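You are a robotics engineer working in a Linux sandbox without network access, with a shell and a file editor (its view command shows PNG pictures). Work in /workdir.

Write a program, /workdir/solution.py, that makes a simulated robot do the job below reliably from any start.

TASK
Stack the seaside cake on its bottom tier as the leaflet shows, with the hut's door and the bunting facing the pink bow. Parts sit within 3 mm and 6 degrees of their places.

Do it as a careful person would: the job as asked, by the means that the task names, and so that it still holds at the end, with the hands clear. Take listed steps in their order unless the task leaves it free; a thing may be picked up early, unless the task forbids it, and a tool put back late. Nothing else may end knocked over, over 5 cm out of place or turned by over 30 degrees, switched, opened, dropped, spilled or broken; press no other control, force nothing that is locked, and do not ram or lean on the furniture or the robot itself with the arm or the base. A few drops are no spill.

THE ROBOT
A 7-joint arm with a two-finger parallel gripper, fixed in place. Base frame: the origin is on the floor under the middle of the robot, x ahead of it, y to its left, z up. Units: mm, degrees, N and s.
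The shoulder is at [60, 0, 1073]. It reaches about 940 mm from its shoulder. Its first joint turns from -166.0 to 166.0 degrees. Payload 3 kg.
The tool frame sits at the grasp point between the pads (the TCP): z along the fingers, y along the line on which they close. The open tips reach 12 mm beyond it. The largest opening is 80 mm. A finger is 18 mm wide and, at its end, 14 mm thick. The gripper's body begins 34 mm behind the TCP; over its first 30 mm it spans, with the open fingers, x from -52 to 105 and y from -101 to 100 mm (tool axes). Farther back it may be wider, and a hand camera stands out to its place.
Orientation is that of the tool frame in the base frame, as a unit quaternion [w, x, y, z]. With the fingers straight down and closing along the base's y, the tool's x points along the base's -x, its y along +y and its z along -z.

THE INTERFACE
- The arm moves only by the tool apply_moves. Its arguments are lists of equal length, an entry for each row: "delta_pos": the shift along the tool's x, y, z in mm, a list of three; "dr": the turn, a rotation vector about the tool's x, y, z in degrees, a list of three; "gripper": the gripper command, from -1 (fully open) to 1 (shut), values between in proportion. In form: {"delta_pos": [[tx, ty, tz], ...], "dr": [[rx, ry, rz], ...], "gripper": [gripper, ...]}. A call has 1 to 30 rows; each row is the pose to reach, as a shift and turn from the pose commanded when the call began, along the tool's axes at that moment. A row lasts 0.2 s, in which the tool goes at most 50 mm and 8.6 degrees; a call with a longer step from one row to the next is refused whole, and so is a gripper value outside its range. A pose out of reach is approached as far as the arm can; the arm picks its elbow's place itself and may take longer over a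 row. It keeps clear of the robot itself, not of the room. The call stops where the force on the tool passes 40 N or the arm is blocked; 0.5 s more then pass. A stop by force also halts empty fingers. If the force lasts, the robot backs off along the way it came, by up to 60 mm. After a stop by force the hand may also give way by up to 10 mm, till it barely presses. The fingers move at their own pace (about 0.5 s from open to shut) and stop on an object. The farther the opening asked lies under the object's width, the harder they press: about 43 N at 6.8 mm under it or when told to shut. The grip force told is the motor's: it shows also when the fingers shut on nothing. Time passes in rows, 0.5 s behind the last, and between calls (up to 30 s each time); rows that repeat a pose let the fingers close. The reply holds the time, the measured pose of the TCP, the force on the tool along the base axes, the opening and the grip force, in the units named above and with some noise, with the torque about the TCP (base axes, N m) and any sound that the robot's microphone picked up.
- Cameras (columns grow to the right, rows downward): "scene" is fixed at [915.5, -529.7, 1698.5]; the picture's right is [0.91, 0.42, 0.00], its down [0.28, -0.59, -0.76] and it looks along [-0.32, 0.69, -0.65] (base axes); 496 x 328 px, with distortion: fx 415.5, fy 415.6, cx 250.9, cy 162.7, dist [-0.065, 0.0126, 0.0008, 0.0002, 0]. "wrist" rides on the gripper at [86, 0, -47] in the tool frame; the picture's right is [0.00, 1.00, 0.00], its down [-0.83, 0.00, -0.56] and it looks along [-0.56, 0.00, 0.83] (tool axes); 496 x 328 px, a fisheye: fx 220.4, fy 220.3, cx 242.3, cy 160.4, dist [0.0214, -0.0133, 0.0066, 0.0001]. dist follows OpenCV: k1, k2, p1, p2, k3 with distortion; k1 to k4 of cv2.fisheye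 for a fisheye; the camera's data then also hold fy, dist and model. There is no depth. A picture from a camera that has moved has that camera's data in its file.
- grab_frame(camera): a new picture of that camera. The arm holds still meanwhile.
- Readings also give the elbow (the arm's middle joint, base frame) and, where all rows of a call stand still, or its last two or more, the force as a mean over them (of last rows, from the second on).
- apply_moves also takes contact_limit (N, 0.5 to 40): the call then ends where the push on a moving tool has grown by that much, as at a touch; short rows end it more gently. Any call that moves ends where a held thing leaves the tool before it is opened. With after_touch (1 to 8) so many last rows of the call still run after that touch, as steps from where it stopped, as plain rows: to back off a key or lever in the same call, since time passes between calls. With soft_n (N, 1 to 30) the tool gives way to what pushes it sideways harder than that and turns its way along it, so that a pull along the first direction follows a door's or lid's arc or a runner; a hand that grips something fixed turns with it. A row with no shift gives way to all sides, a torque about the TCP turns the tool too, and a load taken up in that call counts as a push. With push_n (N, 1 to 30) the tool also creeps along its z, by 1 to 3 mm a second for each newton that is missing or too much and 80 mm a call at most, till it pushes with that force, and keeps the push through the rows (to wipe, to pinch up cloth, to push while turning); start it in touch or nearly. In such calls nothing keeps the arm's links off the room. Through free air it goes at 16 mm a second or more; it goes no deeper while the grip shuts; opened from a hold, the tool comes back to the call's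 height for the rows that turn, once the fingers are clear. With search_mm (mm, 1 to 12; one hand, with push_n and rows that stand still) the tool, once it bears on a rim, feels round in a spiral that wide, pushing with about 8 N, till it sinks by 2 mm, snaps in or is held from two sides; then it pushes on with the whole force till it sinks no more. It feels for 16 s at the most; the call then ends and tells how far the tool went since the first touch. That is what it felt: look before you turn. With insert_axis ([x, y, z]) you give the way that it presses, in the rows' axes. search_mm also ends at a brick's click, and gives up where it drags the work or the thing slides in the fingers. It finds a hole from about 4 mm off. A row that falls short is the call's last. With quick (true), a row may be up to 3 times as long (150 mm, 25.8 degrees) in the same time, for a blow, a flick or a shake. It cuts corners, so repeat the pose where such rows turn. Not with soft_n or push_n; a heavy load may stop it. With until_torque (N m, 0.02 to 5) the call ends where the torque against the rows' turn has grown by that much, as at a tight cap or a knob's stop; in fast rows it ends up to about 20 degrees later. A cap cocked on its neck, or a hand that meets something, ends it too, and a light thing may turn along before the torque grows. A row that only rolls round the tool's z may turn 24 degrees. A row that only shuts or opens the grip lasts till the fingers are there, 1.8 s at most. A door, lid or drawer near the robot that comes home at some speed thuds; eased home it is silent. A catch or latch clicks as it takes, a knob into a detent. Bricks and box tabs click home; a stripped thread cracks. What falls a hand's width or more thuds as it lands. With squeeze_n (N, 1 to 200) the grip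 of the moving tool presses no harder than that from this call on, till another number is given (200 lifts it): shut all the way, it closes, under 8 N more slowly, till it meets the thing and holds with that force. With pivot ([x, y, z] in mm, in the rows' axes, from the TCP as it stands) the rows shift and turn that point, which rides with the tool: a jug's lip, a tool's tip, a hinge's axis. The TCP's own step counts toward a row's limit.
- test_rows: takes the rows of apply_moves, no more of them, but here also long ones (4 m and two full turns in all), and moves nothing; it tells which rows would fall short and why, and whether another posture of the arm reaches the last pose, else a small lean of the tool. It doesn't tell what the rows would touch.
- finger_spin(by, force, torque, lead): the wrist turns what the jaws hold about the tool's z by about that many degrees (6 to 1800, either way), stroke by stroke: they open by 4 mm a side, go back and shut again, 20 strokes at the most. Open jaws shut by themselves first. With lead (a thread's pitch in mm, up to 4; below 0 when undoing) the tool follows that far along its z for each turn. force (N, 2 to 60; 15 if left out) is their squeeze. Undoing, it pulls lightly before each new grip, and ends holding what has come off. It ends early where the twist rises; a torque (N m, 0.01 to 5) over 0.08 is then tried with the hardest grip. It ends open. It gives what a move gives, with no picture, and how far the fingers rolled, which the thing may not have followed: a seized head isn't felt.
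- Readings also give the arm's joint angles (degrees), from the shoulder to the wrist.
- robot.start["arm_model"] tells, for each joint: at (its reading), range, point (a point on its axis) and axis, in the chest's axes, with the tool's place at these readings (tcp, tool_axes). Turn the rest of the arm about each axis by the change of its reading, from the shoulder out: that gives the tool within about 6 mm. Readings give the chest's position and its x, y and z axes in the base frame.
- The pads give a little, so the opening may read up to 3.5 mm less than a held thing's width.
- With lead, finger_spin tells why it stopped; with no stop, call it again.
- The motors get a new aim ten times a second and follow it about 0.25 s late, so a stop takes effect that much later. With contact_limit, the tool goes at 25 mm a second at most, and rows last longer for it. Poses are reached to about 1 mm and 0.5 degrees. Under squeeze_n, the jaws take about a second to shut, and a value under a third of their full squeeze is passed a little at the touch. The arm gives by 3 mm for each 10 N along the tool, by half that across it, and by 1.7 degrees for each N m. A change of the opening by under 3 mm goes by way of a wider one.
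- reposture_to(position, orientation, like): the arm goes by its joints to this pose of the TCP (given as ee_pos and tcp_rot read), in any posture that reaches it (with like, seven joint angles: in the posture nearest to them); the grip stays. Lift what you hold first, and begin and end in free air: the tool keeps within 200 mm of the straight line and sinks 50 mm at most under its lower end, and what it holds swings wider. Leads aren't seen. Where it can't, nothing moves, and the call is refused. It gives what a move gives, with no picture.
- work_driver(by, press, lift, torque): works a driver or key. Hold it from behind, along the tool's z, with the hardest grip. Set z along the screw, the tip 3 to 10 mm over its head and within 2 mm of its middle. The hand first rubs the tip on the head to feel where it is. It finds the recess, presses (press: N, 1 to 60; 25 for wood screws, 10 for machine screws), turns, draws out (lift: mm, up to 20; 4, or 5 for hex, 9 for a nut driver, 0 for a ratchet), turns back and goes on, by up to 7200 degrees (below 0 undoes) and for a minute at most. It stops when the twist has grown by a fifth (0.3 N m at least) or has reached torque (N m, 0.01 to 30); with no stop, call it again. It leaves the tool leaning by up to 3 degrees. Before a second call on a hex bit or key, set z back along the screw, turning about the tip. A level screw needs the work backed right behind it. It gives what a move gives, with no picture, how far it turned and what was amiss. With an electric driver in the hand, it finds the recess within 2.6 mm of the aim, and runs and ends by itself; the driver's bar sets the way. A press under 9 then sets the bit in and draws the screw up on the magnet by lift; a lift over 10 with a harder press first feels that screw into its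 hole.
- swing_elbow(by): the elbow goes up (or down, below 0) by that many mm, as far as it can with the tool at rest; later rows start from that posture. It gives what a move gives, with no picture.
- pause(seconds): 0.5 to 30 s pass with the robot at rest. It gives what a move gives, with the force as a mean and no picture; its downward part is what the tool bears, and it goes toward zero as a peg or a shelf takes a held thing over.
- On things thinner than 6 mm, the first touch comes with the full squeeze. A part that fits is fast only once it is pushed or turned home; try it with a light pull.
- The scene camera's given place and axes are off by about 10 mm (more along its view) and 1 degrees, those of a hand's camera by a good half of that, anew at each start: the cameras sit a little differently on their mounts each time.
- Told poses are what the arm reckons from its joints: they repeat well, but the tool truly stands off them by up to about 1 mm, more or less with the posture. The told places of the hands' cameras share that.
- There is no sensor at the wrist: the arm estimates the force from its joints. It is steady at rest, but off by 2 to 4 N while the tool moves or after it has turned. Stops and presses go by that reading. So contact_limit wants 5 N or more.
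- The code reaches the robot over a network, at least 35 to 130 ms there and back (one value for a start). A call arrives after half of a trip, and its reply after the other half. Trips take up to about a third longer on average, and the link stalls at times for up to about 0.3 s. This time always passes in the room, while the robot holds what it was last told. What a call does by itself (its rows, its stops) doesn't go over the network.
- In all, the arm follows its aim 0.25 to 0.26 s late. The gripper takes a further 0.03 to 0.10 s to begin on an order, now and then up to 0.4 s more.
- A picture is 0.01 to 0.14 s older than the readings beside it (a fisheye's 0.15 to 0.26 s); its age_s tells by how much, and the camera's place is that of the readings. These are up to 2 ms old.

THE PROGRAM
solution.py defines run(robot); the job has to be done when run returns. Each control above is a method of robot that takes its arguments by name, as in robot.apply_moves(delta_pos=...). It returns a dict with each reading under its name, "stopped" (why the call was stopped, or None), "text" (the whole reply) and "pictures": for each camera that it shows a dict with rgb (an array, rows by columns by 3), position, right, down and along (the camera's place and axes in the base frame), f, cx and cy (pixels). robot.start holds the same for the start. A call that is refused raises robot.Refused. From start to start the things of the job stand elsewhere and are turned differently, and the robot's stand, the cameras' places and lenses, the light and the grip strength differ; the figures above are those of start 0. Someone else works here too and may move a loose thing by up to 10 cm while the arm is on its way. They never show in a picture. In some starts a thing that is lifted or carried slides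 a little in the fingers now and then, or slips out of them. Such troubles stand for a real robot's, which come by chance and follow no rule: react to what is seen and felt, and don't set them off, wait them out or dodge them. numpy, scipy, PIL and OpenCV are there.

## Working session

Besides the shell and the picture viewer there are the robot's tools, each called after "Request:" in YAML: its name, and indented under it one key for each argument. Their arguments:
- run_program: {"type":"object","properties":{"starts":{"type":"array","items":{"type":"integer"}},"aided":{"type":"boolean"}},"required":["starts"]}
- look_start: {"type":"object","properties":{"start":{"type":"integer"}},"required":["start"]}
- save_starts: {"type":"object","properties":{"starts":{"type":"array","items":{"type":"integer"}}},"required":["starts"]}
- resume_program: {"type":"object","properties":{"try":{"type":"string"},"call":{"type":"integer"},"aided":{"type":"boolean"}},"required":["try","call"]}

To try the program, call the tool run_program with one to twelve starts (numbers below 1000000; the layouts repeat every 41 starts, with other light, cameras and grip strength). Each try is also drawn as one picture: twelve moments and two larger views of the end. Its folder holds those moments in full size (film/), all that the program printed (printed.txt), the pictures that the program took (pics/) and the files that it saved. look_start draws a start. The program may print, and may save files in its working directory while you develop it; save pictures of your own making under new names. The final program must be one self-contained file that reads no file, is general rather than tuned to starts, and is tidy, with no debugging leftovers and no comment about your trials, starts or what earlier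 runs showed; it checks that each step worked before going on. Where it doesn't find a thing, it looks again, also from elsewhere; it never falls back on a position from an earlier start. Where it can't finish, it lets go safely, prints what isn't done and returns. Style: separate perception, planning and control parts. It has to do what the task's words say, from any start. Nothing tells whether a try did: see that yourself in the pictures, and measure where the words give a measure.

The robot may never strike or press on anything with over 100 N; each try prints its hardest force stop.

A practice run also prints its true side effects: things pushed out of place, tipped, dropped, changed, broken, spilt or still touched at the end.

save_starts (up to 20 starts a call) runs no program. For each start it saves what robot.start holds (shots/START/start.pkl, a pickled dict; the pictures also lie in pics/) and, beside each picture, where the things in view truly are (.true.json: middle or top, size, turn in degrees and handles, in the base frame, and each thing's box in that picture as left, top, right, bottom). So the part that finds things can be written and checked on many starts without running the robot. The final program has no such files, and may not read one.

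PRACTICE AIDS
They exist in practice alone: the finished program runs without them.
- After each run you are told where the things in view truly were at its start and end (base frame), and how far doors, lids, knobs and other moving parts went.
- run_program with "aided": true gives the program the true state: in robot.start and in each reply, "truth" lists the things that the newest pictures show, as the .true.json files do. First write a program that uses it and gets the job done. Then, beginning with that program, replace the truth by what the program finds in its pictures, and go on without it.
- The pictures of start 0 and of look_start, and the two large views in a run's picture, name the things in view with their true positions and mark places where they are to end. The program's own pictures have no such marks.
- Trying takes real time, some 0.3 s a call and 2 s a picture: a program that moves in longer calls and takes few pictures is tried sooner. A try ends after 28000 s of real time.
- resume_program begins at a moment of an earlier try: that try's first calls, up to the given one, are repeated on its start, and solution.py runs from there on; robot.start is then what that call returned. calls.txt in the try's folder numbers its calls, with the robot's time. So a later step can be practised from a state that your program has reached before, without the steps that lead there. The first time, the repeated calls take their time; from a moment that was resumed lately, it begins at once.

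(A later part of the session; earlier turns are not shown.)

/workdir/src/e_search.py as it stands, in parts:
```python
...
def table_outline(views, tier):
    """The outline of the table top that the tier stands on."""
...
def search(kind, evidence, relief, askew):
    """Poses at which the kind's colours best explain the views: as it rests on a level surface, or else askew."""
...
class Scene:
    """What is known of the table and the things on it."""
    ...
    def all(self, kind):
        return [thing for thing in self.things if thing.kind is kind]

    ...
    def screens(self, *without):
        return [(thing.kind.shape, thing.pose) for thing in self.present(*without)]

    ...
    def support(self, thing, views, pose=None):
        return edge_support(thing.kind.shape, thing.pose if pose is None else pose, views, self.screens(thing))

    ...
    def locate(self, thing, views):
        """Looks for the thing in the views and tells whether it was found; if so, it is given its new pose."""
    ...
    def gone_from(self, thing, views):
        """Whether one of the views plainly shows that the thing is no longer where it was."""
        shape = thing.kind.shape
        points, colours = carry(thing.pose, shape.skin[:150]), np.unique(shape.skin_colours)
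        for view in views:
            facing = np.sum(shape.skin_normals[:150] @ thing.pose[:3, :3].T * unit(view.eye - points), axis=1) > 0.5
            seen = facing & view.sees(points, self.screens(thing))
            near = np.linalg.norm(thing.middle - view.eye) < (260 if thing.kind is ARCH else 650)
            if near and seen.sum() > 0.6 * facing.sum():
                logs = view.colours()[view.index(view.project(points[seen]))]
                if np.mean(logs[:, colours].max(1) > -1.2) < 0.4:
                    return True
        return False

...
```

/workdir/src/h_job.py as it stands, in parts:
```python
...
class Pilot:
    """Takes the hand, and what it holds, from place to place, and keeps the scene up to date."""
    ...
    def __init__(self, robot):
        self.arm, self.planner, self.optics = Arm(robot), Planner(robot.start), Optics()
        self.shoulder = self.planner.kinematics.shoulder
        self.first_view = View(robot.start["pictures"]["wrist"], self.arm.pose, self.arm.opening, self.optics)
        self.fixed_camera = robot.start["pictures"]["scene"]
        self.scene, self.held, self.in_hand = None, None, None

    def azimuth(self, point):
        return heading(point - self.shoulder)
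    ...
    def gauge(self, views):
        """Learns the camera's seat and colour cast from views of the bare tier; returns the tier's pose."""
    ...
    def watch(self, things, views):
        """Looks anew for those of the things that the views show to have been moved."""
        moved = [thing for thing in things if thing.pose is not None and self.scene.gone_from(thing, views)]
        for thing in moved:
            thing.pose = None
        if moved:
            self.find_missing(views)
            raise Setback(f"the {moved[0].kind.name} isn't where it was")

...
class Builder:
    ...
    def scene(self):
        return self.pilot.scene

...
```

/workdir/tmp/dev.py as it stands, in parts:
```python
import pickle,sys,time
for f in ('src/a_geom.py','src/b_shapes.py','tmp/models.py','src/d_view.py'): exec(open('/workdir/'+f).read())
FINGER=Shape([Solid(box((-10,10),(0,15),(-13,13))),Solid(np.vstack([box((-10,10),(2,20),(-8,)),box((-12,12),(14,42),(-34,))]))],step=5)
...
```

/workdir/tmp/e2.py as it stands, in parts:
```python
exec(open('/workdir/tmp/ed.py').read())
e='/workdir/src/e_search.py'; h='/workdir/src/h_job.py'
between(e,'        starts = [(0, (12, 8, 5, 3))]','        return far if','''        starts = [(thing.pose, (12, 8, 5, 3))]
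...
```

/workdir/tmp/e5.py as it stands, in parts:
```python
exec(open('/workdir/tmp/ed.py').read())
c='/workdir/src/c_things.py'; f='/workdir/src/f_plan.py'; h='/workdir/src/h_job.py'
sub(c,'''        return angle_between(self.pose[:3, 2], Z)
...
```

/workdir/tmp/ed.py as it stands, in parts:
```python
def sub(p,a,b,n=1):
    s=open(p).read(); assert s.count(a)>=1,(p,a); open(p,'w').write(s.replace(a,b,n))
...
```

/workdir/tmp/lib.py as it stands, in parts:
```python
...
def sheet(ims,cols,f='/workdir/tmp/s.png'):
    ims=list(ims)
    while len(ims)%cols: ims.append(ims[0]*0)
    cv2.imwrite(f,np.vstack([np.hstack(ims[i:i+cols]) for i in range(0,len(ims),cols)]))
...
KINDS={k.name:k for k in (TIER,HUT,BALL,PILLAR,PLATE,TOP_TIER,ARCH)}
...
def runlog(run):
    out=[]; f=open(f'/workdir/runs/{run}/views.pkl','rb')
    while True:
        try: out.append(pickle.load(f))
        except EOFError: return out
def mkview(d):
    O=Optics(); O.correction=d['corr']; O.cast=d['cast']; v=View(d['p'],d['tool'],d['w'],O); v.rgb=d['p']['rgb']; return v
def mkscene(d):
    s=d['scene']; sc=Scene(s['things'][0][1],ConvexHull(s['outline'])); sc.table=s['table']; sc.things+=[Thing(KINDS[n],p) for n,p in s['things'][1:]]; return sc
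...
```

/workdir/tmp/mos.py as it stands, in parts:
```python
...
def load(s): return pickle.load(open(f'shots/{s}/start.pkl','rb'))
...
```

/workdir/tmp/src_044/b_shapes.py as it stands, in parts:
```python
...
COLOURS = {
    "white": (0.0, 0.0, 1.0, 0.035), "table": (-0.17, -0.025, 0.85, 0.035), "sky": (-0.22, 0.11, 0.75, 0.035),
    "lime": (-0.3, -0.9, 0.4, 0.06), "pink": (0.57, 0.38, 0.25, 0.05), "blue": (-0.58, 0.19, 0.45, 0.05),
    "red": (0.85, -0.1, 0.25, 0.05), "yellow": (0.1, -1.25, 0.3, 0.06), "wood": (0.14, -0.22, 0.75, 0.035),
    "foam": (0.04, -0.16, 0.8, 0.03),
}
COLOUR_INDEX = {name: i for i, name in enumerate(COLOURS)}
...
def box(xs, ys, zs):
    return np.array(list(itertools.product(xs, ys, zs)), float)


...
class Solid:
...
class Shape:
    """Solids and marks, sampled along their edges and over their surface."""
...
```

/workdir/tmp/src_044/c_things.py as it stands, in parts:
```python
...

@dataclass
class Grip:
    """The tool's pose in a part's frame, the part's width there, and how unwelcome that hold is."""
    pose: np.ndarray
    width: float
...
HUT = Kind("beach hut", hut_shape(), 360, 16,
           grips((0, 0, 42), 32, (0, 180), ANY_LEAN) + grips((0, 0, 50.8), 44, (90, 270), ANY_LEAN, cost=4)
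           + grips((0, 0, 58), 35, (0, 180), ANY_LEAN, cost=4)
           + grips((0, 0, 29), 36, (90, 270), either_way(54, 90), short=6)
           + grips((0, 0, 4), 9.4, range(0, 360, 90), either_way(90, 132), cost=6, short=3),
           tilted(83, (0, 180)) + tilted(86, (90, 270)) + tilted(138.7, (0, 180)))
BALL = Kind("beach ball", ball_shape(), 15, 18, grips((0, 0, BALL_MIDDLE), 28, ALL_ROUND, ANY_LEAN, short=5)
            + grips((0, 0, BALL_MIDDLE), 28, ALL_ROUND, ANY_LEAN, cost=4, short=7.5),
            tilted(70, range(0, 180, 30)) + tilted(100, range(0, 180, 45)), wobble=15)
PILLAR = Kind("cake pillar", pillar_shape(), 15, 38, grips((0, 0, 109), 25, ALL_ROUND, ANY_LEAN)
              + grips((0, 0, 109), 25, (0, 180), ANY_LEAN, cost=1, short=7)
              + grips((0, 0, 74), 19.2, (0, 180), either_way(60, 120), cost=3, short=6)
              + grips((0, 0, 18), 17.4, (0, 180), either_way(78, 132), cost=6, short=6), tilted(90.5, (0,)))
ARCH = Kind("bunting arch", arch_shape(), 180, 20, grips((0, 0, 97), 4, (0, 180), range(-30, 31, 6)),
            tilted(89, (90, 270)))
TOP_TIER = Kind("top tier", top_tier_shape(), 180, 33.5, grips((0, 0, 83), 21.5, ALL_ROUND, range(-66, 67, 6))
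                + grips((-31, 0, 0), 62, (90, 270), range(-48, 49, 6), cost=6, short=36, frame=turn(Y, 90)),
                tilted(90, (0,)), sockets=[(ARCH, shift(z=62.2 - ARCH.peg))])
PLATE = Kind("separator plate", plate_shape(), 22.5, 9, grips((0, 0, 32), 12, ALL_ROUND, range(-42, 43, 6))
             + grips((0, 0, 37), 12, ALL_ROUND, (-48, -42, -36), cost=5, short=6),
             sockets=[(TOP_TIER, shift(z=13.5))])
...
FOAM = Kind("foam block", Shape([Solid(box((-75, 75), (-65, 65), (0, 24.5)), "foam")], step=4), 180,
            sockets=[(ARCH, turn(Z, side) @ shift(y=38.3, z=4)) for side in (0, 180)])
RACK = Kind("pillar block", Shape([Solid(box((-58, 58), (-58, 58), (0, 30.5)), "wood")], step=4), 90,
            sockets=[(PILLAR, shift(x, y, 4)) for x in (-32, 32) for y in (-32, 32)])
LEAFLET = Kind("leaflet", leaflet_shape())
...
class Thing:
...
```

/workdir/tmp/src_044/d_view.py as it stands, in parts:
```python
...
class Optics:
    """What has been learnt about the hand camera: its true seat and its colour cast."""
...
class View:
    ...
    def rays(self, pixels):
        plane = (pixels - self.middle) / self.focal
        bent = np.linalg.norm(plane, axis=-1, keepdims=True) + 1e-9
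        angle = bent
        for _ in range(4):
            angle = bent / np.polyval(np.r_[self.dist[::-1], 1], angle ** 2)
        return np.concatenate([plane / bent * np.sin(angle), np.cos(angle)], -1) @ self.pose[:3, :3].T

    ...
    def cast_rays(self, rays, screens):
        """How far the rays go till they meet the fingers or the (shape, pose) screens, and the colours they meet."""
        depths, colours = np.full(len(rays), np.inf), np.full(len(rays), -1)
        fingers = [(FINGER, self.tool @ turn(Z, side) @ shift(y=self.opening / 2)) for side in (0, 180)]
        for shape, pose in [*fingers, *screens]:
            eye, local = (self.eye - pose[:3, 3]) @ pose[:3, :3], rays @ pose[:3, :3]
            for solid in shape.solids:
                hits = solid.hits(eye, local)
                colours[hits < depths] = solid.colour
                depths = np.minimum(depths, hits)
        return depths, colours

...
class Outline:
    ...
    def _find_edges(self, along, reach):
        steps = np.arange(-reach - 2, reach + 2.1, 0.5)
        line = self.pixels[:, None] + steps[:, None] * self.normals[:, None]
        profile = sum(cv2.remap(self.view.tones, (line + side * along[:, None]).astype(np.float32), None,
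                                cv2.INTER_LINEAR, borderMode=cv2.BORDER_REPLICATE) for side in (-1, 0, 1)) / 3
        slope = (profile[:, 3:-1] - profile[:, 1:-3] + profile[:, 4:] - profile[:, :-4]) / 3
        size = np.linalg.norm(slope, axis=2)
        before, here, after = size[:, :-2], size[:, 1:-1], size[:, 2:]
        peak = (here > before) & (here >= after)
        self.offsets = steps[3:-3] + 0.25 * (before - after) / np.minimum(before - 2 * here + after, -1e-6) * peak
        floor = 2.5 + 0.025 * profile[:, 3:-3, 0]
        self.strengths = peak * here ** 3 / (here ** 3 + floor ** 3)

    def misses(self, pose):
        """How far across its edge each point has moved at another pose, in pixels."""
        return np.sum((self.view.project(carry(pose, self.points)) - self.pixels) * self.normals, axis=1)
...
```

View /workdir/tmp/s.png

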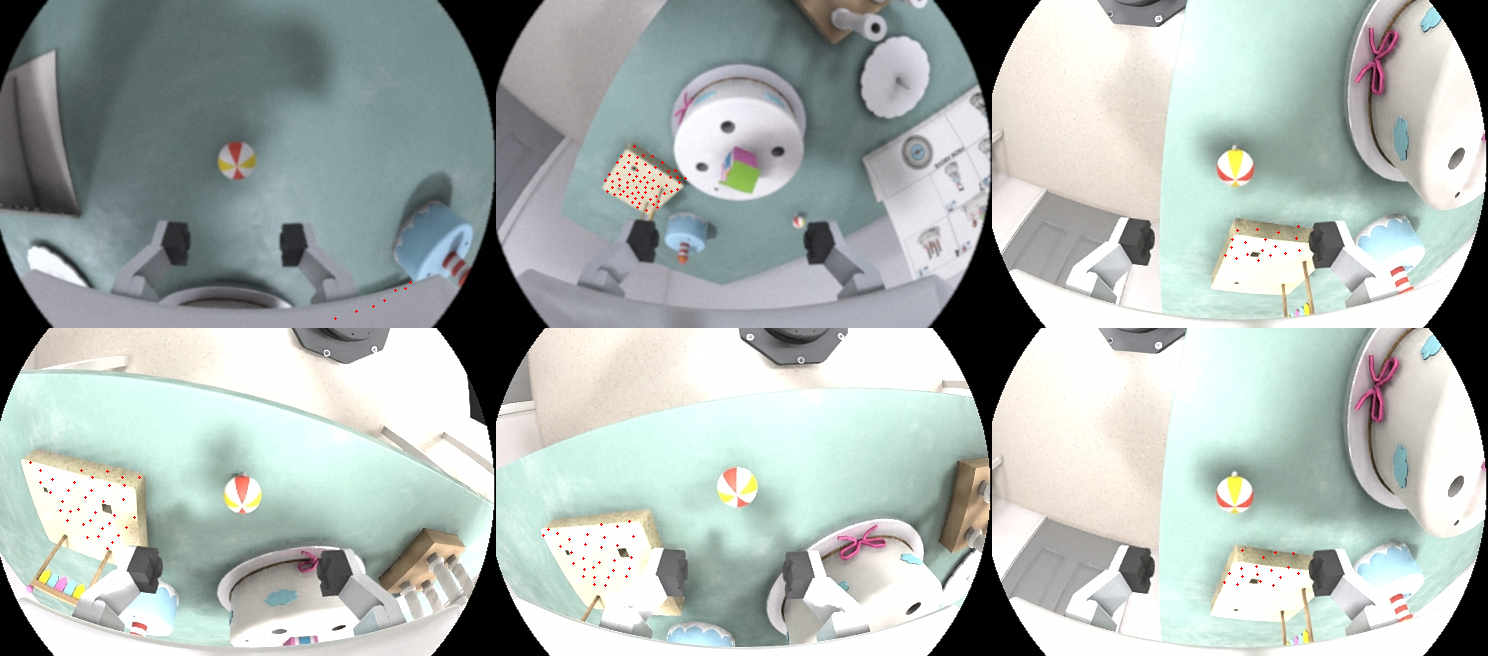

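```bash
cd /workdir && cut -c1-170 runs/048_start386/trace.txt | head -34; grep -l GONE runs/04[0-8]*/trace.txt runs/03*/trace.txt | wc -l; grep -h GONE runs/04[0-8]*/trace.txt runs/03*/trace.txt | awk '{print $3,$4}' | sort | uniq -c; ls runs | cut -c1-3 | uniq -c | tail -30 | tr '\n' ' '; du -sh runs; df -h /workdir | tail -1
```

```text
  17.1 gauge p[530.3 310.3 741.8] y-38.8 t0.0 [-0.44  2.86 -6.12  0.05 -0.3  -0.34] [-0.  0.]
  17.1 locate top tier [1, 2, 3] True p[734.8 213.1 741.8] y53.5 t0.0 0.90 ERR [ 1.8 -3.9  1.8] y-0 t0 19.6s
  17.1 locate foam block [1, 2, 3] True p[332.3 394.9 741.8] y43.9 t0.0 0.44  5.7s
  17.1 locate pillar block [1, 2, 3] True p[317.3 382.5 760.1] y134.7 t12.5 0.56  5.5s
  17.1 locate cake pillar [1, 2, 3] True p[320.1 428.  763.8] y136.1 t7.7 0.47 ERR [ 2.5 -6.8 20. ] y1 t0 63.1s
  17.1 locate cake pillar [1, 2, 3] False None False  49.3s
  17.1 locate cake pillar [1, 2, 3] False None False  44.9s
  17.1 locate cake pillar [1, 2, 3] False None False  40.0s
  17.1 locate separator plate [1, 2, 3] True p[386.1 552.1 747.6] y77.1 t2.0 0.67 ERR [ 2.9 -5.7  8.1] y-0 t0 12.0s
  17.1 locate leaflet [1, 2, 3] False None False  3.7s
  17.1 locate bunting arch [1, 2, 3] True p[697.1  74.6 741.8] y134.6 t0.0 0.55 ERR [ 3.1 -4.4 -2.6] y-0 t2 42.9s
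  17.1 locate beach hut [1, 2, 3] True p[615.  -25.9 741.8] y79.9 t0.0 0.74 ERR [-2.  -1.9  2. ] y-0 t0 6.0s
  17.1 locate beach ball [1, 2, 3] True p[492.8 104.6 741.8] y36.5 t0.0 0.73 ERR [ 0.8 -1.4  2.2] y-0 t0 10.7s
  57.7 locate cake pillar [4, 5, 6] False None False  19.1s
  57.7 locate cake pillar [4, 5, 6] False None False  15.4s
  57.7 locate cake pillar [4, 5, 6] False None False  25.6s
  57.7 locate leaflet [4, 5, 6] False None False  3.4s
 104.8 locate cake pillar [7, 8, 9, 10] True p[366.4 378.2 745.2] y134.1 t2.1 0.52 ERR [ 1.9 -2.3  1.9] y-1 t0 21.8s
 104.8 locate cake pillar [7, 8, 9, 10] False None False  24.8s
 104.8 locate cake pillar [7, 8, 9, 10] False None False  41.4s
 104.8 locate leaflet [7, 8, 9, 10] True p[609.8 681.  741.8] y-50.1 t0.0 0.54  4.6s
 157.8 gauge p[528.4 312.5 740.6] y-38.5 t0.0 [ 1.69  4.07 -5.16  0.34 -0.19 -0.6 ] [-0. -0.]
 157.8 locate foam block [1, 2, 3, 11, 12, 13, 14, 15] True p[667.5  53.2 740.6] y-45.1 t0.0 0.76  7.7s
 157.8 locate cake pillar [1, 2, 3, 11, 12, 13, 14, 15] True p[319.  336.6 743.8] y134.8 t0.5 0.65 ERR [ 0.5 -0.2  0.6] y-0 t0 5.3s
 157.8 locate leaflet [1, 2, 3, 11, 12, 13, 14, 15] True p[608.3 683.4 740.7] y-49.6 t0.0 0.51 ERR [-11.3 -10.    0.4] y0 t0 3.5s
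 157.8 locate cake pillar [1, 2, 3, 11, 12, 13, 14, 15] True p[319.  426.7 744. ] y136.4 t0.6 0.63 ERR [0.6 0.1 0.7] y1 t0 2.6s
 157.8 locate cake pillar [1, 2, 3, 11, 12, 13, 14, 15] True p[273.3 381.9 744.2] y135.0 t0.1 0.59 ERR [ 0.3 -0.1  0.9] y0 t0 26.1s
 199.9 locate beach hut [16, 17] True p[616.2 -24.1 740.6] y80.0 t0.0 0.71 ERR [-0.8 -0.1  0.8] y-0 t0 3.8s
 199.9 transfer beach hut (np.float64(2.4), 32, 'lean 0/0', 'seat') 2.5s
 218.6 picked beach hut v 18 w 31.8
 225.8 sight 19 hand [ 0.5  0.3 -0.4 -0.2 -1.8  0.1] 0.76 base [ 0.1  0.2  0.  -0. ] 0.88 w 31.8 ERR [ 0.5 -0.2  0.9] y0 t0
 228.5 sight 20 hand [ 0.3  0.  -0.1 -0.1  0.4 -0.1] 0.73 base [-0. -0.  0. -0.] 0.87 w 31.8 ERR [-0.   0.9  1.5] y1 t2
 243.0 press 24 12 False went 23.1 side [-0.6 -0.2] [-3.5, -2.8, 12.7]
 249.4 released beach hut v 21 [-0.4 -0.6 -0.   0.  -0.  -0.5] 0.85 ERR [-0.1  0.5  0.9] y0 t0
31
     13 beach ball
      7 beach hut
     12 bunting arch
     12 foam block
      3 separator plate
      6 top tier
      1 013       1 014       1 015      12 016       1 017       1 018       4 019       1 020       4 021       8 022       2 023      12 024      12 030       2 031       1 032       2 033      12 034      12 035       8 036       2 037       8 038      12 039       1 040      12 041       2 043       6 044      12 045       1 046       1 047      12 048 8.4G	runs
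/dev/vda        252G   10G   72G  13% /
```

```bash
cd /workdir && cat > tmp/q2.py <<'E'
exec(open('/workdir/tmp/lib.py').read())
PALM=Shape([Solid(np.vstack([box((-21, 21), (-99, 99), (-34,)), box((-23, 23), (-102, 102), (-44,))]))], step=20)
ims=[]
for run,n in (('048_start384',16),('048_start386',22),('048_start373',12),('048_start374',9),('048_start375',9),('048_start376',9)):
    d=runlog(run)[n]; v=mkview(d)
    px=box(np.arange(328),np.arange(496),(0,))[:,1::-1]
    dep,_=v.cast_rays(v.rays(px),[(PALM,v.tool)])
    m=np.isfinite(dep).reshape(328,496).astype(np.uint8)
    im=v.rgb[:,:,::-1].copy(); im[cv2.morphologyEx(m,cv2.MORPH_GRADIENT,np.ones((2,2)))>0]=(0,0,255)
    ims.append(im)
sheet(ims,3)
E
OMP_NUM_THREADS=1 python3 tmp/q2.py
```

```text
(no output)
```

View /workdir/tmp/s.png

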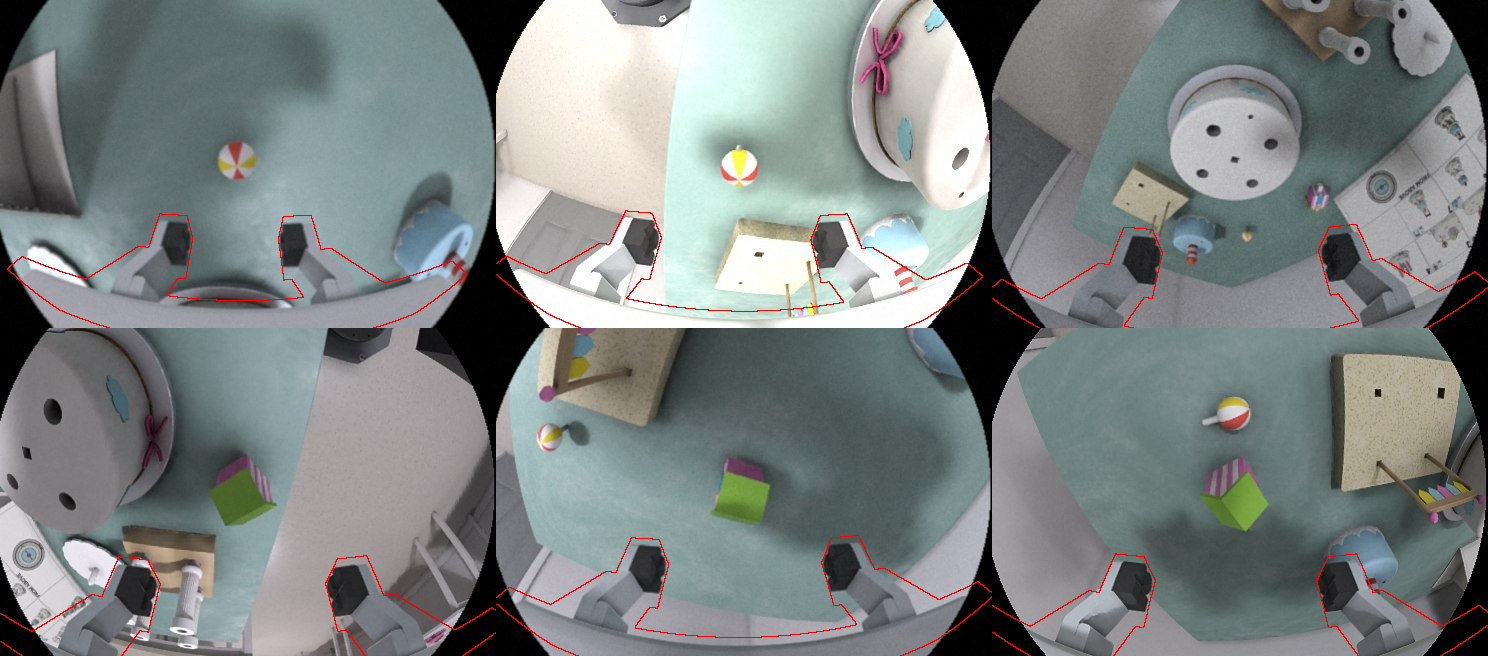

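```bash
cd /workdir && cat > tmp/q3.py <<'E'
exec(open('/workdir/tmp/lib.py').read())
import os
rows={}
for run in sorted(glob.glob('/workdir/runs/0*')):
    f=run+'/views.pkl'
    if not os.path.exists(f): continue
    n=int(run.split('start')[1])
    if n in rows: continue
    try:
        h=open(f,'rb'); ds=[pickle.load(h) for _ in range(3)]
    except Exception as e: continue
    if ds[0]['t']>40: continue
    im=ds[2]['p']['rgb'][20:-20,90:-90]
    rows[n]=(np.mean(im.max(-1)>=252),np.median(im.mean(-1)),np.percentile(im.mean(-1),95),run.split('/')[-1])
R=sorted(rows.values(),key=lambda r:-r[1])
print(len(R))
for r in R[:14]+R[-6:]: print('%.2f %3.0f %3.0f %s'%r)
print(np.percentile([r[1] for r in R],[5,25,50,75,95]))
L=runlog('048_start386')
sheet([L[n]['p']['rgb'][:,:,::-1] for n in (1,2,3,5,8,9)],3)
E
OMP_NUM_THREADS=1 python3 tmp/q3.py
```

```text
121
0.52 242 255 048_start386
0.06 180 232 030_start215
0.04 168 243 019_start31
0.00 163 231 048_start375
0.01 162 231 022_start113
0.03 161 238 036_start325
0.07 156 246 039_start344
0.01 155 239 038_start330
0.00 155 196 041_start357
0.00 155 202 044_start395
0.01 154 235 018_start0
0.00 154 218 038_start331
0.00 154 236 035_start319
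0.00 153 190 019_start7
0.00 116 203 034_start304
0.00 115 171 035_start314
0.00 112 165 030_start255
0.00 112 196 035_start317
0.00 105 151 034_start303
0.00 102 181 045_start367
[119.         127.         137.66666667 147.66666667 156.        ]
```

View /workdir/tmp/s.png

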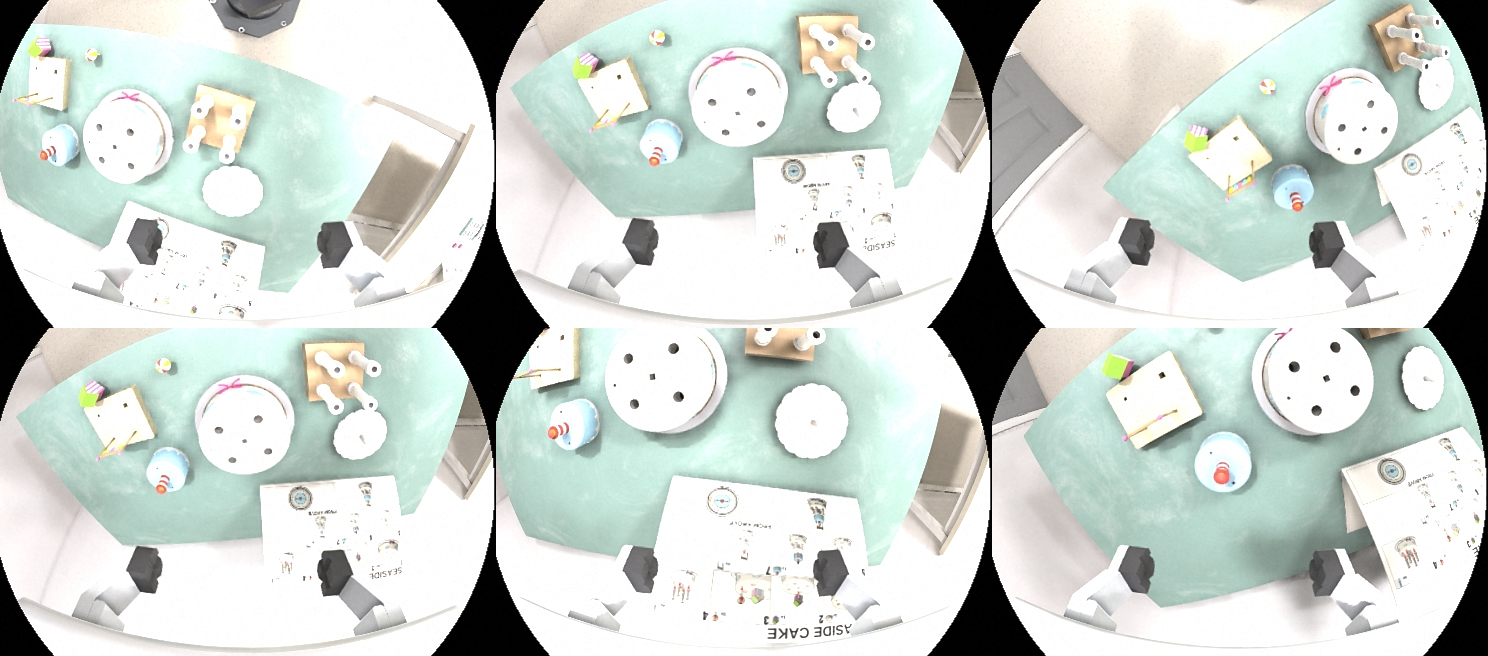

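```bash
cd /workdir && cat > tmp/q4.py <<'E'
exec(open('/workdir/tmp/lib.py').read())
for run in ('048_start386','030_start215','045_start367'):
    L=runlog(run)
    print(run,[int(np.median(d['p']['rgb'][20:-20,90:-90])) for d in L[:40]])
ims=[]
for run in ('048_start386','030_start215','045_start367'):
    fs=sorted(glob.glob(f'/workdir/runs/{run}/pics/*.png'))[:3]; print(fs)
    ims+=[cv2.imread(f) for f in fs]
sheet(ims,3)
E
OMP_NUM_THREADS=1 python3 tmp/q4.py
```

```text
048_start386 [245, 250, 247, 227, 236, 243, 241, 223, 251, 208, 234, 236, 239, 239, 219, 246, 214, 228, 219, 251, 252, 234, 214, 218, 230, 236, 211, 201, 229, 243, 228, 222, 205, 244, 215, 217, 218, 232, 235, 227]
030_start215 [154, 164, 175, 172, 154, 159, 172, 146, 162, 137, 173, 151, 167, 128, 119, 124, 151, 161, 157, 143, 124, 127, 168, 165, 161, 141, 134, 142, 147, 142, 140, 141, 135, 130, 152, 165, 147, 144, 138, 132]
045_start367 [140, 139, 101, 129, 130, 130, 120, 127, 119, 110, 123, 107, 117, 123, 97, 120, 128, 122, 116, 104, 119, 120, 112, 110, 126, 109, 116, 102, 102, 98, 128, 127, 116, 113, 102, 107, 133, 128, 120, 110]
['/workdir/runs/048_start386/pics/000_scene.png', '/workdir/runs/048_start386/pics/000_wrist.png', '/workdir/runs/048_start386/pics/005_wrist.png']
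['/workdir/runs/030_start215/pics/000_scene.png', '/workdir/runs/030_start215/pics/000_wrist.png', '/workdir/runs/030_start215/pics/004_wrist.png']
['/workdir/runs/045_start367/pics/000_scene.png', '/workdir/runs/045_start367/pics/000_wrist.png', '/workdir/runs/045_start367/pics/004_wrist.png']
```

View /workdir/tmp/s.png

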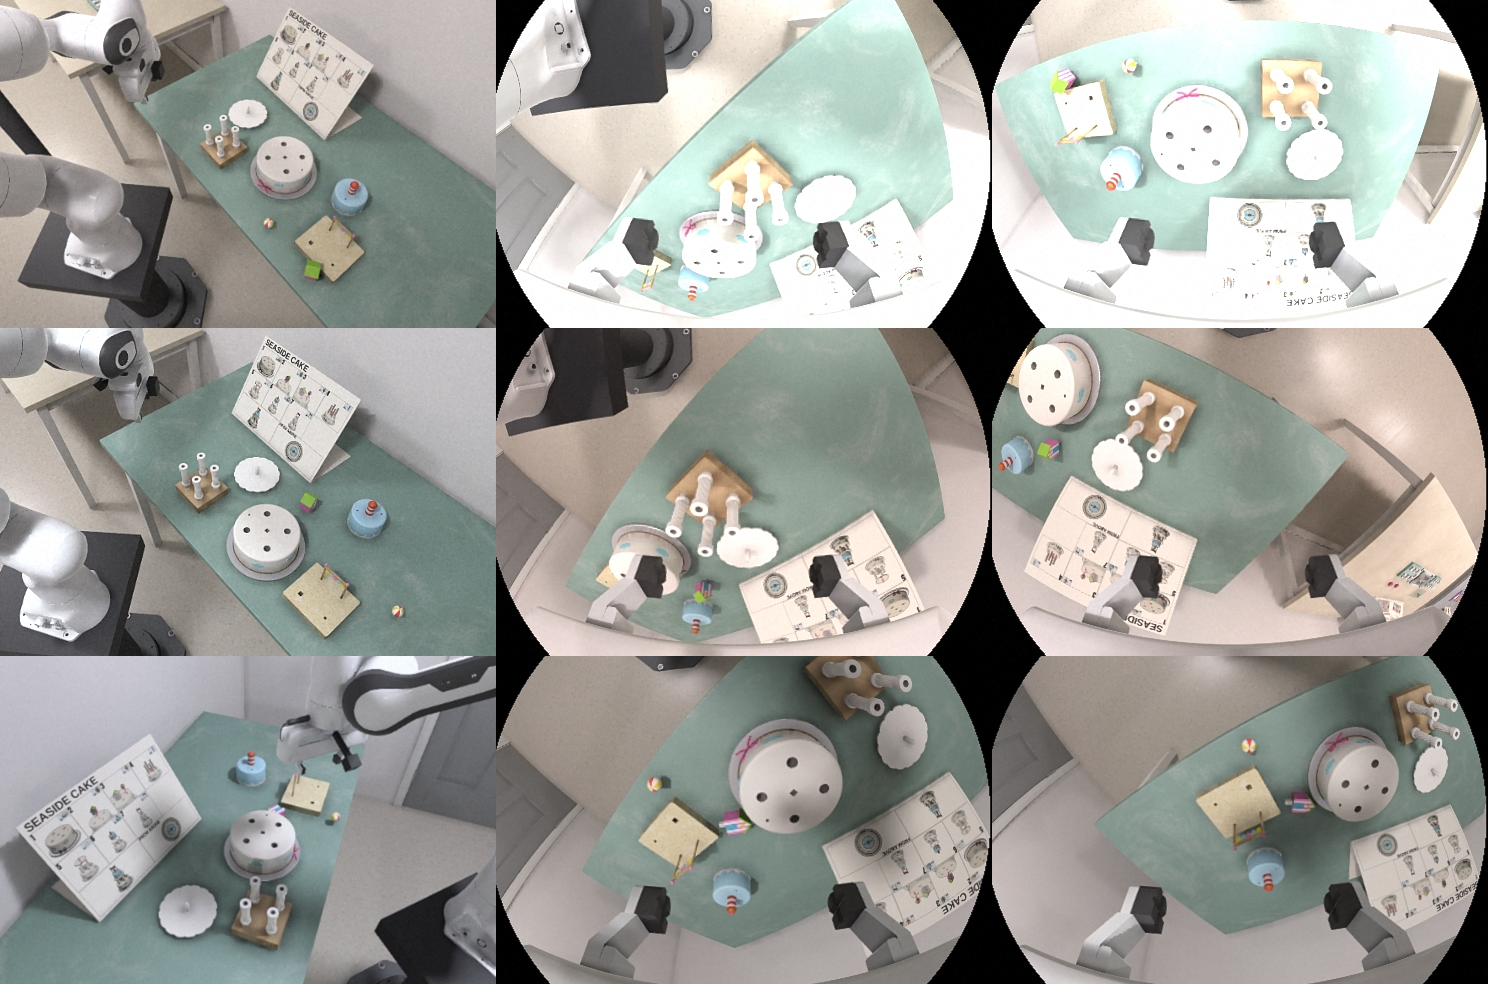

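Request:
save_starts:
  starts: [58,99,140,181,427,468,509,550,591,632,51,92,133,174,420,461,502,543,584,625]

```text
shots/58: start.pkl, pics/000_scene.true.json, pics/000_wrist.true.json
shots/99: start.pkl, pics/000_scene.true.json, pics/000_wrist.true.json
shots/140: start.pkl, pics/000_scene.true.json, pics/000_wrist.true.json
shots/181: start.pkl, pics/000_scene.true.json, pics/000_wrist.true.json
shots/427: start.pkl, pics/000_scene.true.json, pics/000_wrist.true.json
shots/468: start.pkl, pics/000_scene.true.json, pics/000_wrist.true.json
shots/509: start.pkl, pics/000_scene.true.json, pics/000_wrist.true.json
shots/550: start.pkl, pics/000_scene.true.json, pics/000_wrist.true.json
shots/591: start.pkl, pics/000_scene.true.json, pics/000_wrist.true.json
shots/632: start.pkl, pics/000_scene.true.json, pics/000_wrist.true.json
shots/51: start.pkl, pics/000_scene.true.json, pics/000_wrist.true.json
shots/92: start.pkl, pics/000_scene.true.json, pics/000_wrist.true.json
shots/133: start.pkl, pics/000_scene.true.json, pics/000_wrist.true.json
shots/174: start.pkl, pics/000_scene.true.json, pics/000_wrist.true.json
shots/420: start.pkl, pics/000_scene.true.json, pics/000_wrist.true.json
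shots/461: start.pkl, pics/000_scene.true.json, pics/000_wrist.true.json
shots/502: start.pkl, pics/000_scene.true.json, pics/000_wrist.true.json
shots/543: start.pkl, pics/000_scene.true.json, pics/000_wrist.true.json
shots/584: start.pkl, pics/000_scene.true.json, pics/000_wrist.true.json
shots/625: start.pkl, pics/000_scene.true.json, pics/000_wrist.true.json
```

```bash
cd /workdir && cat > tmp/q5.py <<'E'
import glob,cv2,numpy as np,collections
by=collections.defaultdict(dict)
for f in glob.glob('/workdir/shots/*/pics/000_wrist.png')+glob.glob('/workdir/runs/*/pics/000_wrist.png'):
    d=f.split('/')[3]; n=int(d.split('start')[-1])
    im=cv2.imread(f)[20:-20,90:-90]
    by[n%41][n]=int(np.median(im.mean(-1)))
for k in sorted(by): print(k,sorted(by[k].values(),reverse=True))
print(sum(map(len,by.values())))
E
python3 tmp/q5.py
```

```text
0 [161, 140, 135, 130, 119, 117]
1 [152, 142, 138, 122, 120, 116]
2 [132, 124, 124, 121, 119]
3 [158, 156, 148, 147, 143, 133, 128]
4 [165, 140, 129, 126, 126]
5 [139, 137, 124, 122, 122]
6 [157, 139, 138, 130, 115]
7 [165, 151, 144, 142, 140]
8 [134, 132, 122, 121]
9 [169, 148, 109, 95]
10 [184, 163, 156, 146, 143, 138, 136, 136, 136, 129, 129, 129, 123, 120]
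11 [141, 139, 137, 137, 132, 127]
12 [156, 127, 118, 117, 114, 105]
13 [138, 138, 134, 130, 124, 122]
14 [149, 148, 144, 132, 132, 125, 118]
15 [150, 149, 137, 134, 126, 114]
16 [145, 140, 133, 128, 120, 100]
17 [219, 172, 165, 145, 143, 141, 139, 139, 135, 132, 124, 123, 121, 120, 119, 117]
18 [149, 138, 131, 127, 119]
19 [154, 153, 136, 135, 135]
20 [145, 141, 135, 135, 129, 126, 124, 121]
21 [157, 141, 126, 125, 123, 117]
22 [153, 147, 139, 139, 138]
23 [152, 152, 133, 128, 124]
24 [153, 146, 131, 131, 123]
25 [149, 149, 143, 138, 127, 121]
26 [156, 125, 124, 124, 118, 115, 111]
27 [147, 139, 131, 130, 121]
28 [173, 167, 141, 136, 136, 129, 121, 116]
29 [156, 154, 143, 135, 131]
30 [191, 172, 149, 139, 133, 125]
31 [162, 155, 151, 150, 134, 134, 122]
32 [168, 163, 145, 139, 134]
33 [153, 140, 138, 138, 132]
34 [173, 153, 153, 149, 138]
35 [140, 114, 114, 110, 105]
36 [147, 138, 130, 118, 117, 117]
37 [152, 145, 140, 135, 131, 119]
38 [178, 172, 150, 145, 107]
39 [141, 139, 129, 116, 115, 114]
245
```

```bash
cd /workdir && cp -r src tmp/src_048 && cat tmp/ed.py && cat > tmp/q6.py <<'E'
exec(open('/workdir/tmp/lib.py').read())
import collections
L=runlog('048_start386'); sc=mkscene(L[16]); 
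acc=collections.defaultdict(list)
for n in range(1,18):
    v=mkview(dict(L[n],corr=L[16]['corr']))
    px=box(np.arange(0,328,2),np.arange(0,496,2),(0,))[:,1::-1]
    dep,col=v.cast_rays(v.rays(px),sc.screens())
    col=col.reshape(164,248)
    for name,k in COLOUR_INDEX.items():
        m=cv2.erode((col==k).astype(np.uint8),np.ones((3,3)))>0
        m&=v.usable[::2,::2]>0; m[130:]=0
        acc[name]+=list(np.c_[v.chroma[::2,::2][m],v.rgb[::2,::2][m]])
for name,a in acc.items():
    a=np.array(a)
    if not len(a): continue
    for lo,hi in ((0,200),(200,235),(235,250),(250,256)):
        s=(a[:,2:].max(1)>=lo)&(a[:,2:].max(1)<hi)
        if s.sum()>10: print(name,COLOURS[name][:3],lo,s.sum(),np.percentile(a[s,0],[20,50,80]).round(2),np.percentile(a[s,1],[20,50,80]).round(2),np.median(a[s,2:],0))
E
OMP_NUM_THREADS=1 python3 tmp/q6.py
```

```text
def sub(p,a,b,n=1):
    s=open(p).read(); assert s.count(a)>=1,(p,a); open(p,'w').write(s.replace(a,b,n))
def between(p,a,b,new):
    s=open(p).read(); i=s.index(a); j=s.index(b,i) if b else len(s); open(p,'w').write(s[:i]+new+s[j:])
white (0.0, 0.0, 1.0) 0 16526 [0.   0.01 0.03] [-0.04 -0.01  0.01] [102. 100. 100.]
white (0.0, 0.0, 1.0) 200 5260 [-0.01  0.02  0.03] [-0.04 -0.03  0.  ] [214. 212. 206.]
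white (0.0, 0.0, 1.0) 235 2811 [0.   0.02 0.03] [-0.04 -0.02  0.01] [242. 238. 232.]
white (0.0, 0.0, 1.0) 250 78043 [-0.  0.  0.] [-0. -0.  0.] [255. 255. 255.]
sky (-0.22, 0.11, 0.75) 0 560 [-0.2  -0.19 -0.09] [0.03 0.06 0.08] [139. 166. 177.]
sky (-0.22, 0.11, 0.75) 200 564 [-0.21 -0.2  -0.18] [0.07 0.08 0.08] [164. 202. 218.]
sky (-0.22, 0.11, 0.75) 235 362 [-0.21 -0.2  -0.16] [0.04 0.07 0.08] [184. 226. 243.]
sky (-0.22, 0.11, 0.75) 250 3198 [-0.17 -0.06 -0.01] [-0.    0.    0.01] [239. 255. 255.]
lime (-0.3, -0.9, 0.4) 0 13 [-0.27 -0.26 -0.26] [-0.83 -0.82 -0.79] [149. 197.  84.]
lime (-0.3, -0.9, 0.4) 200 380 [-0.28 -0.28 -0.27] [-0.9  -0.89 -0.86] [164. 218.  86.]
lime (-0.3, -0.9, 0.4) 235 43 [-0.28 -0.27 -0.26] [-0.88 -0.82 -0.78] [186. 245. 102.]
lime (-0.3, -0.9, 0.4) 250 734 [-0.26 -0.21 -0.13] [-0.87 -0.8  -0.72] [205. 255. 110.]
pink (0.57, 0.38, 0.25) 0 36 [0.47 0.51 0.54] [0.23 0.27 0.31] [194.  112.  146.5]
pink (0.57, 0.38, 0.25) 200 79 [0.13 0.48 0.52] [0.13 0.26 0.32] [222. 128. 176.]
pink (0.57, 0.38, 0.25) 235 68 [0.2  0.33 0.44] [0.18 0.24 0.29] [243.  164.  221.5]
pink (0.57, 0.38, 0.25) 250 187 [0.02 0.06 0.13] [0.02 0.05 0.1 ] [255. 250. 255.]
blue (-0.58, 0.19, 0.45) 200 26 [-0.28 -0.28 -0.27] [0.03 0.04 0.04] [146.  195.  202.5]
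red (0.85, -0.1, 0.25) 250 27 [0.56 0.61 0.69] [-0.14 -0.1  -0.09] [255. 135. 122.]
yellow (0.1, -1.25, 0.3) 200 32 [0.09 0.11 0.12] [-1.28 -1.23 -1.04] [227.5 203.   54.5]
wood (0.14, -0.22, 0.75) 0 2594 [0.13 0.15 0.16] [-0.23 -0.22 -0.19] [165. 141. 112.]
wood (0.14, -0.22, 0.75) 200 1057 [0.14 0.16 0.16] [-0.22 -0.21 -0.18] [216. 185. 150.]
wood (0.14, -0.22, 0.75) 235 581 [0.14 0.15 0.16] [-0.22 -0.21 -0.2 ] [242. 207. 167.]
wood (0.14, -0.22, 0.75) 250 1441 [0.   0.06 0.13] [-0.22 -0.2  -0.16] [255. 240. 194.]
foam (0.04, -0.16, 0.8) 0 572 [0.04 0.05 0.08] [-0.21 -0.19 -0.17] [181. 171. 140.]
foam (0.04, -0.16, 0.8) 200 2443 [0.05 0.08 0.08] [-0.2  -0.19 -0.17] [225. 208. 171.]
foam (0.04, -0.16, 0.8) 235 2420 [0.07 0.08 0.08] [-0.2  -0.19 -0.18] [241. 223. 183.]
foam (0.04, -0.16, 0.8) 250 8995 [-0.  0.  0.] [-0.07 -0.   -0.  ] [255. 255. 253.]
```

```bash
cd /workdir && python3 - <<'E'
exec(open('tmp/ed.py').read())
sub('src/c_things.py','''

@dataclass
class Grip:''','''PALM = Shape([Solid(np.vstack([box((-21, 21), (-99, 99), (-34,)), box((-23, 23), (-102, 102), (-44, -100))]))], step=20)


@dataclass
class Grip:''')
sub('src/d_view.py','''        """How far the rays go till they meet the fingers or the (shape, pose) screens, and the colours they meet."""''','''        """How far the rays go till they meet the hand or the (shape, pose) screens, and the colours they meet."""''')
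sub('src/d_view.py','''[*fingers, *screens]:''','''[(PALM, self.tool), *fingers, *screens]:''')
sub('src/e_search.py','''                if np.mean(logs[:, colours].max(1) > -1.2) < 0.4:
''','''                if np.mean(logs[:, colours].max(1) > -1.2) < 0.4 and self.support(thing, [view]) < 0.5:
''')
sub('src/h_job.py','''        self.scene, self.held, self.in_hand = None, None, None
''','''        self.scene, self.held, self.in_hand = None, None, None
        self.alarms = Counter()
''')
sub('src/h_job.py','''        """Looks anew for those of the things that the views show to have been moved."""
        moved = [thing for thing in things if thing.pose is not None and self.scene.gone_from(thing, views)]
        for thing in moved:
''','''        """Looks anew for those of the things that the views show to have been moved, three times each at most."""
        moved = [thing for thing in things
                 if thing.pose is not None and self.alarms[thing] < 3 and self.scene.gone_from(thing, views)]
        self.alarms.update(moved)
        for thing in moved:
''')
E
sed -n '/^FINGER/,/^class Grip/p' src/c_things.py; ./mk.sh
cat > tmp/q7.py <<'E'
exec(open('/workdir/tmp/lib.py').read())
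import re
for f in sorted(glob.glob('/workdir/runs/03[4-9]*/trace.txt')+glob.glob('/workdir/runs/04*/trace.txt')):
    ls=[l for l in open(f) if 'GONE' in l]
    if not ls: continue
    run=f.split('/')[-2]; L=runlog(run)
    for l in ls:
        m=re.search(r'GONE (.*?) \[(.*?)\](.*)',l); ns=[int(x) for x in m[2].split(',')]
        sc=mkscene(L[ns[0]]); vs=[mkview(L[n]) for n in ns]
        for th in sc.all(KINDS[m[1]]):
            if th.pose is not None: print(run,m[1],ns,sc.gone_from(th,vs),['%.2f'%sc.support(th,[v]) for v in vs],m[3])
E
OMP_NUM_THREADS=1 python3 tmp/q7.py
```

```text
FINGER = Shape([Solid(box((-10, 10), (0, 15), (-13, 13))),
                Solid(np.vstack([box((-10, 10), (2, 20), (-8,)), box((-12, 12), (14, 42), (-34,))]))], step=5)
PALM = Shape([Solid(np.vstack([box((-21, 21), (-99, 99), (-34,)), box((-23, 23), (-102, 102), (-44, -100))]))], step=20)


@dataclass
class Grip:
2107 /workdir/solution.py
034_start304 beach ball [16] True ['0.00']  ERR [-40.5  33.4  13.1] y7 t70
034_start305 beach hut [10] True ['0.01']  ERR [ 58.9 -67.6  16.2] y-93 t83
034_start311 top tier [80] True ['0.01']  ERR [  1.3 -93.4   0.6] y-5 t0
035_start318 beach ball [21] True ['0.02']  ERR [-51.5  15.   12.8] y4 t70
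036_start325 bunting arch [64, 65] True ['0.22', '0.14']  ERR [-19.2  15.6   0.6] y-1 t89
036_start325 bunting arch [78, 79] True ['0.26', '0.14']  ERR [-15.7  15.1   0.3] y-1 t89
036_start325 bunting arch [84, 85] True ['0.25', '0.14']  ERR [-15.3  13.6   0.4] y-0 t89
036_start325 bunting arch [94, 95] True ['0.25', '0.15']  ERR [-14.8  14.7  -0. ] y-0 t89
036_start325 bunting arch [112, 113] True ['0.29', '0.11']  ERR [-15.3  16.6  -0.1] y-0 t89
036_start333 top tier [52] True ['0.02']  ERR [-36.9  71.1   1. ] y-3 t0
038_start320 beach hut [10] True ['0.04']  ERR [-11.5 -71.2  18.7] y-16 t86
038_start321 bunting arch [66, 67] True ['0.09', '0.10']  ERR [ 29.2 -26.8  18.1] y9 t89
038_start321 foam block [102, 103] False ['0.83', '0.83']  
038_start321 foam block [108, 109] False ['0.78', '0.76']  
038_start330 bunting arch [67, 68] True ['0.10', '0.10']  ERR [22.3  5.7 -3.6] y-13 t108
038_start339 beach ball [15, 16] True ['0.42', '0.14']  ERR [ 56.4 -40.9   1.9] y6 t180
038_start339 beach ball [19, 20] True ['0.03', '0.03']  ERR [151.5 327.5   2.1] y-6 t180
038_start339 bunting arch [87, 88] True ['0.16', '0.22']  ERR [-37.9  -9.4   2.4] y-2 t90
038_start339 bunting arch [93, 94] True ['0.12', '0.15']  ERR [-16.2 -10.8   2.3] y-1 t90
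038_start339 bunting arch [99, 100] True ['0.17', '0.24']  ERR [-14.9 -10.2   7.5] y-1 t90
041_start347 top tier [55] True ['0.10']  ERR [-28.5 -69.2   1.7] y-1 t0
041_start349 beach hut [8, 9] True ['0.01', '0.03']  ERR [ 37.2 -85.4  16. ] y-30 t83
041_start351 beach ball [15, 16] True ['0.00', '0.00']  ERR [-35.3 -85.   12.9] y-6 t70
041_start353 beach ball [17] True ['0.01']  ERR [-48.5  29.8  13. ] y5 t70
041_start354 top tier [8, 9] True ['0.02', '0.02']  ERR [ 75.2 -11.8   0.2] y-1 t0
041_start356 top tier [11] True ['0.04']  ERR [  0.7 -84.    1. ] y-3 t0
044_start359 beach hut [10, 11] True ['0.01', '0.01']  ERR [ -99.  -101.2    1.1] y-0 t86
044_start382 beach hut [8, 9] True ['0.06', '0.15']  ERR [-31.6  34.9  18.9] y-174 t86
044_start389 beach hut [10, 11] True ['0.01', '0.01']  ERR [ -36.8 -134.3    1.4] y-1 t86
045_start360 beach ball [34, 35] True ['0.11', '0.07']  ERR [-256.8  678.3  753.4] y1 t70
045_start361 beach ball [24, 25] True ['0.06', '0.09']  ERR [-4.6 71.6 13.2] y7 t70
045_start361 bunting arch [81, 82] False ['0.65', '0.65']  ERR [-0.3  2.2  2.3] y-0 t3
045_start369 separator plate [46] True ['0.04']  ERR [ 27.5 -84.9   1.3] y-8 t0
045_start372 beach ball [16] True ['0.04']  ERR [24.5 28.1 12.9] y-3 t70
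045_start372 beach ball [21, 22] True ['0.18', '0.12']  ERR [-12.5  -6.7   0.9] y1 t70
048_start373 beach hut [10] True ['0.06']  ERR [ 45.  -56.2  19.1] y70 t86
048_start374 separator plate [46] True ['0.02']  ERR [ 36.2 -89.8   1.4] y-4 t0
048_start377 bunting arch [67, 68] True ['0.41', '0.69']  ERR [-0.  -0.8  2.3] y-0 t2
048_start379 top tier [52] True ['0.03']  ERR [80.7 23.8  0.9] y-4 t0
048_start384 foam block [16] False ['0.00']  
048_start384 foam block [21] False ['0.00']  
048_start384 foam block [26] False ['0.00']  
048_start384 foam block [31] False ['0.00']  
048_start384 foam block [36] False ['0.00']  
048_start386 foam block [22, 23] False ['0.77', '0.68']  
048_start386 foam block [28] False ['0.69']  
048_start386 foam block [31, 32] False ['0.76', '0.77']  
048_start386 foam block [35, 36] False ['0.79', '0.76']  
048_start386 foam block [39, 40] False ['0.73', '0.77']  
```

```bash
cd /workdir && python3 - <<'E'
exec(open('tmp/ed.py').read())
sub('src/d_view.py','''        self.strengths = peak * here ** 3 / (here ** 3 + floor ** 3)
''','''        self.strengths = peak * here ** 3 / (here ** 3 + floor ** 3)
        glare = profile[:, np.abs(steps) <= 2, 0].min(1) > 247
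        self.weights = self.weights * np.where(glare, 0.3, 1)  # no edge can show where the picture is burnt out
''')
E
cat > tmp/q8.py <<'E'
import sys; AA=sys.argv[1:]
exec(open('/workdir/tmp/lib.py').read())
run=AA[0]; ns=eval(AA[1]); L=runlog(run)
ref=mkscene(L[int(AA[2])])
for order in ([TOP_TIER, RACK, FOAM, PILLAR, PILLAR, PILLAR, PILLAR, PLATE, LEAFLET, ARCH, HUT, BALL],):
    vs=[mkview(L[n]) for n in ns]; O=Optics()
    for v in vs: v.optics=O
    class P: optics=O
    tier=Pilot.gauge(P,vs); sc=Scene(tier,table_outline(vs,tier)); sc.things+=[Thing(k) for k in order]
    for th in sc.things[1:]:
        t0=time.time(); r=sc.locate(th,vs)
        print(th.kind.name,r,r and '%.2f'%sc.support(th,vs), r and min((np.linalg.norm(th.middle-o.middle).round(1) for o in ref.all(th.kind) if o.pose is not None),default=None),'%.0fs'%(time.time()-t0),flush=True)
E
OMP_NUM_THREADS=1 python3 tmp/q8.py 048_start386 "[1,2,3]" 16
```

```text
top tier True 0.90 3.5 4s
pillar block True 0.80 3.0 1s
foam block True 0.66 2.7 1s
cake pillar True 0.63 2.8 1s
cake pillar True 0.62 2.3 8s
cake pillar True 0.60 2.8 8s
cake pillar True 0.59 3.1 8s
separator plate True 0.76 4.8 5s
leaflet True 0.55 5.5 1s
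bunting arch True 0.75 5.5 1s
beach hut True 0.74 2.6 2s
beach ball True 0.74 2.2 2s
```

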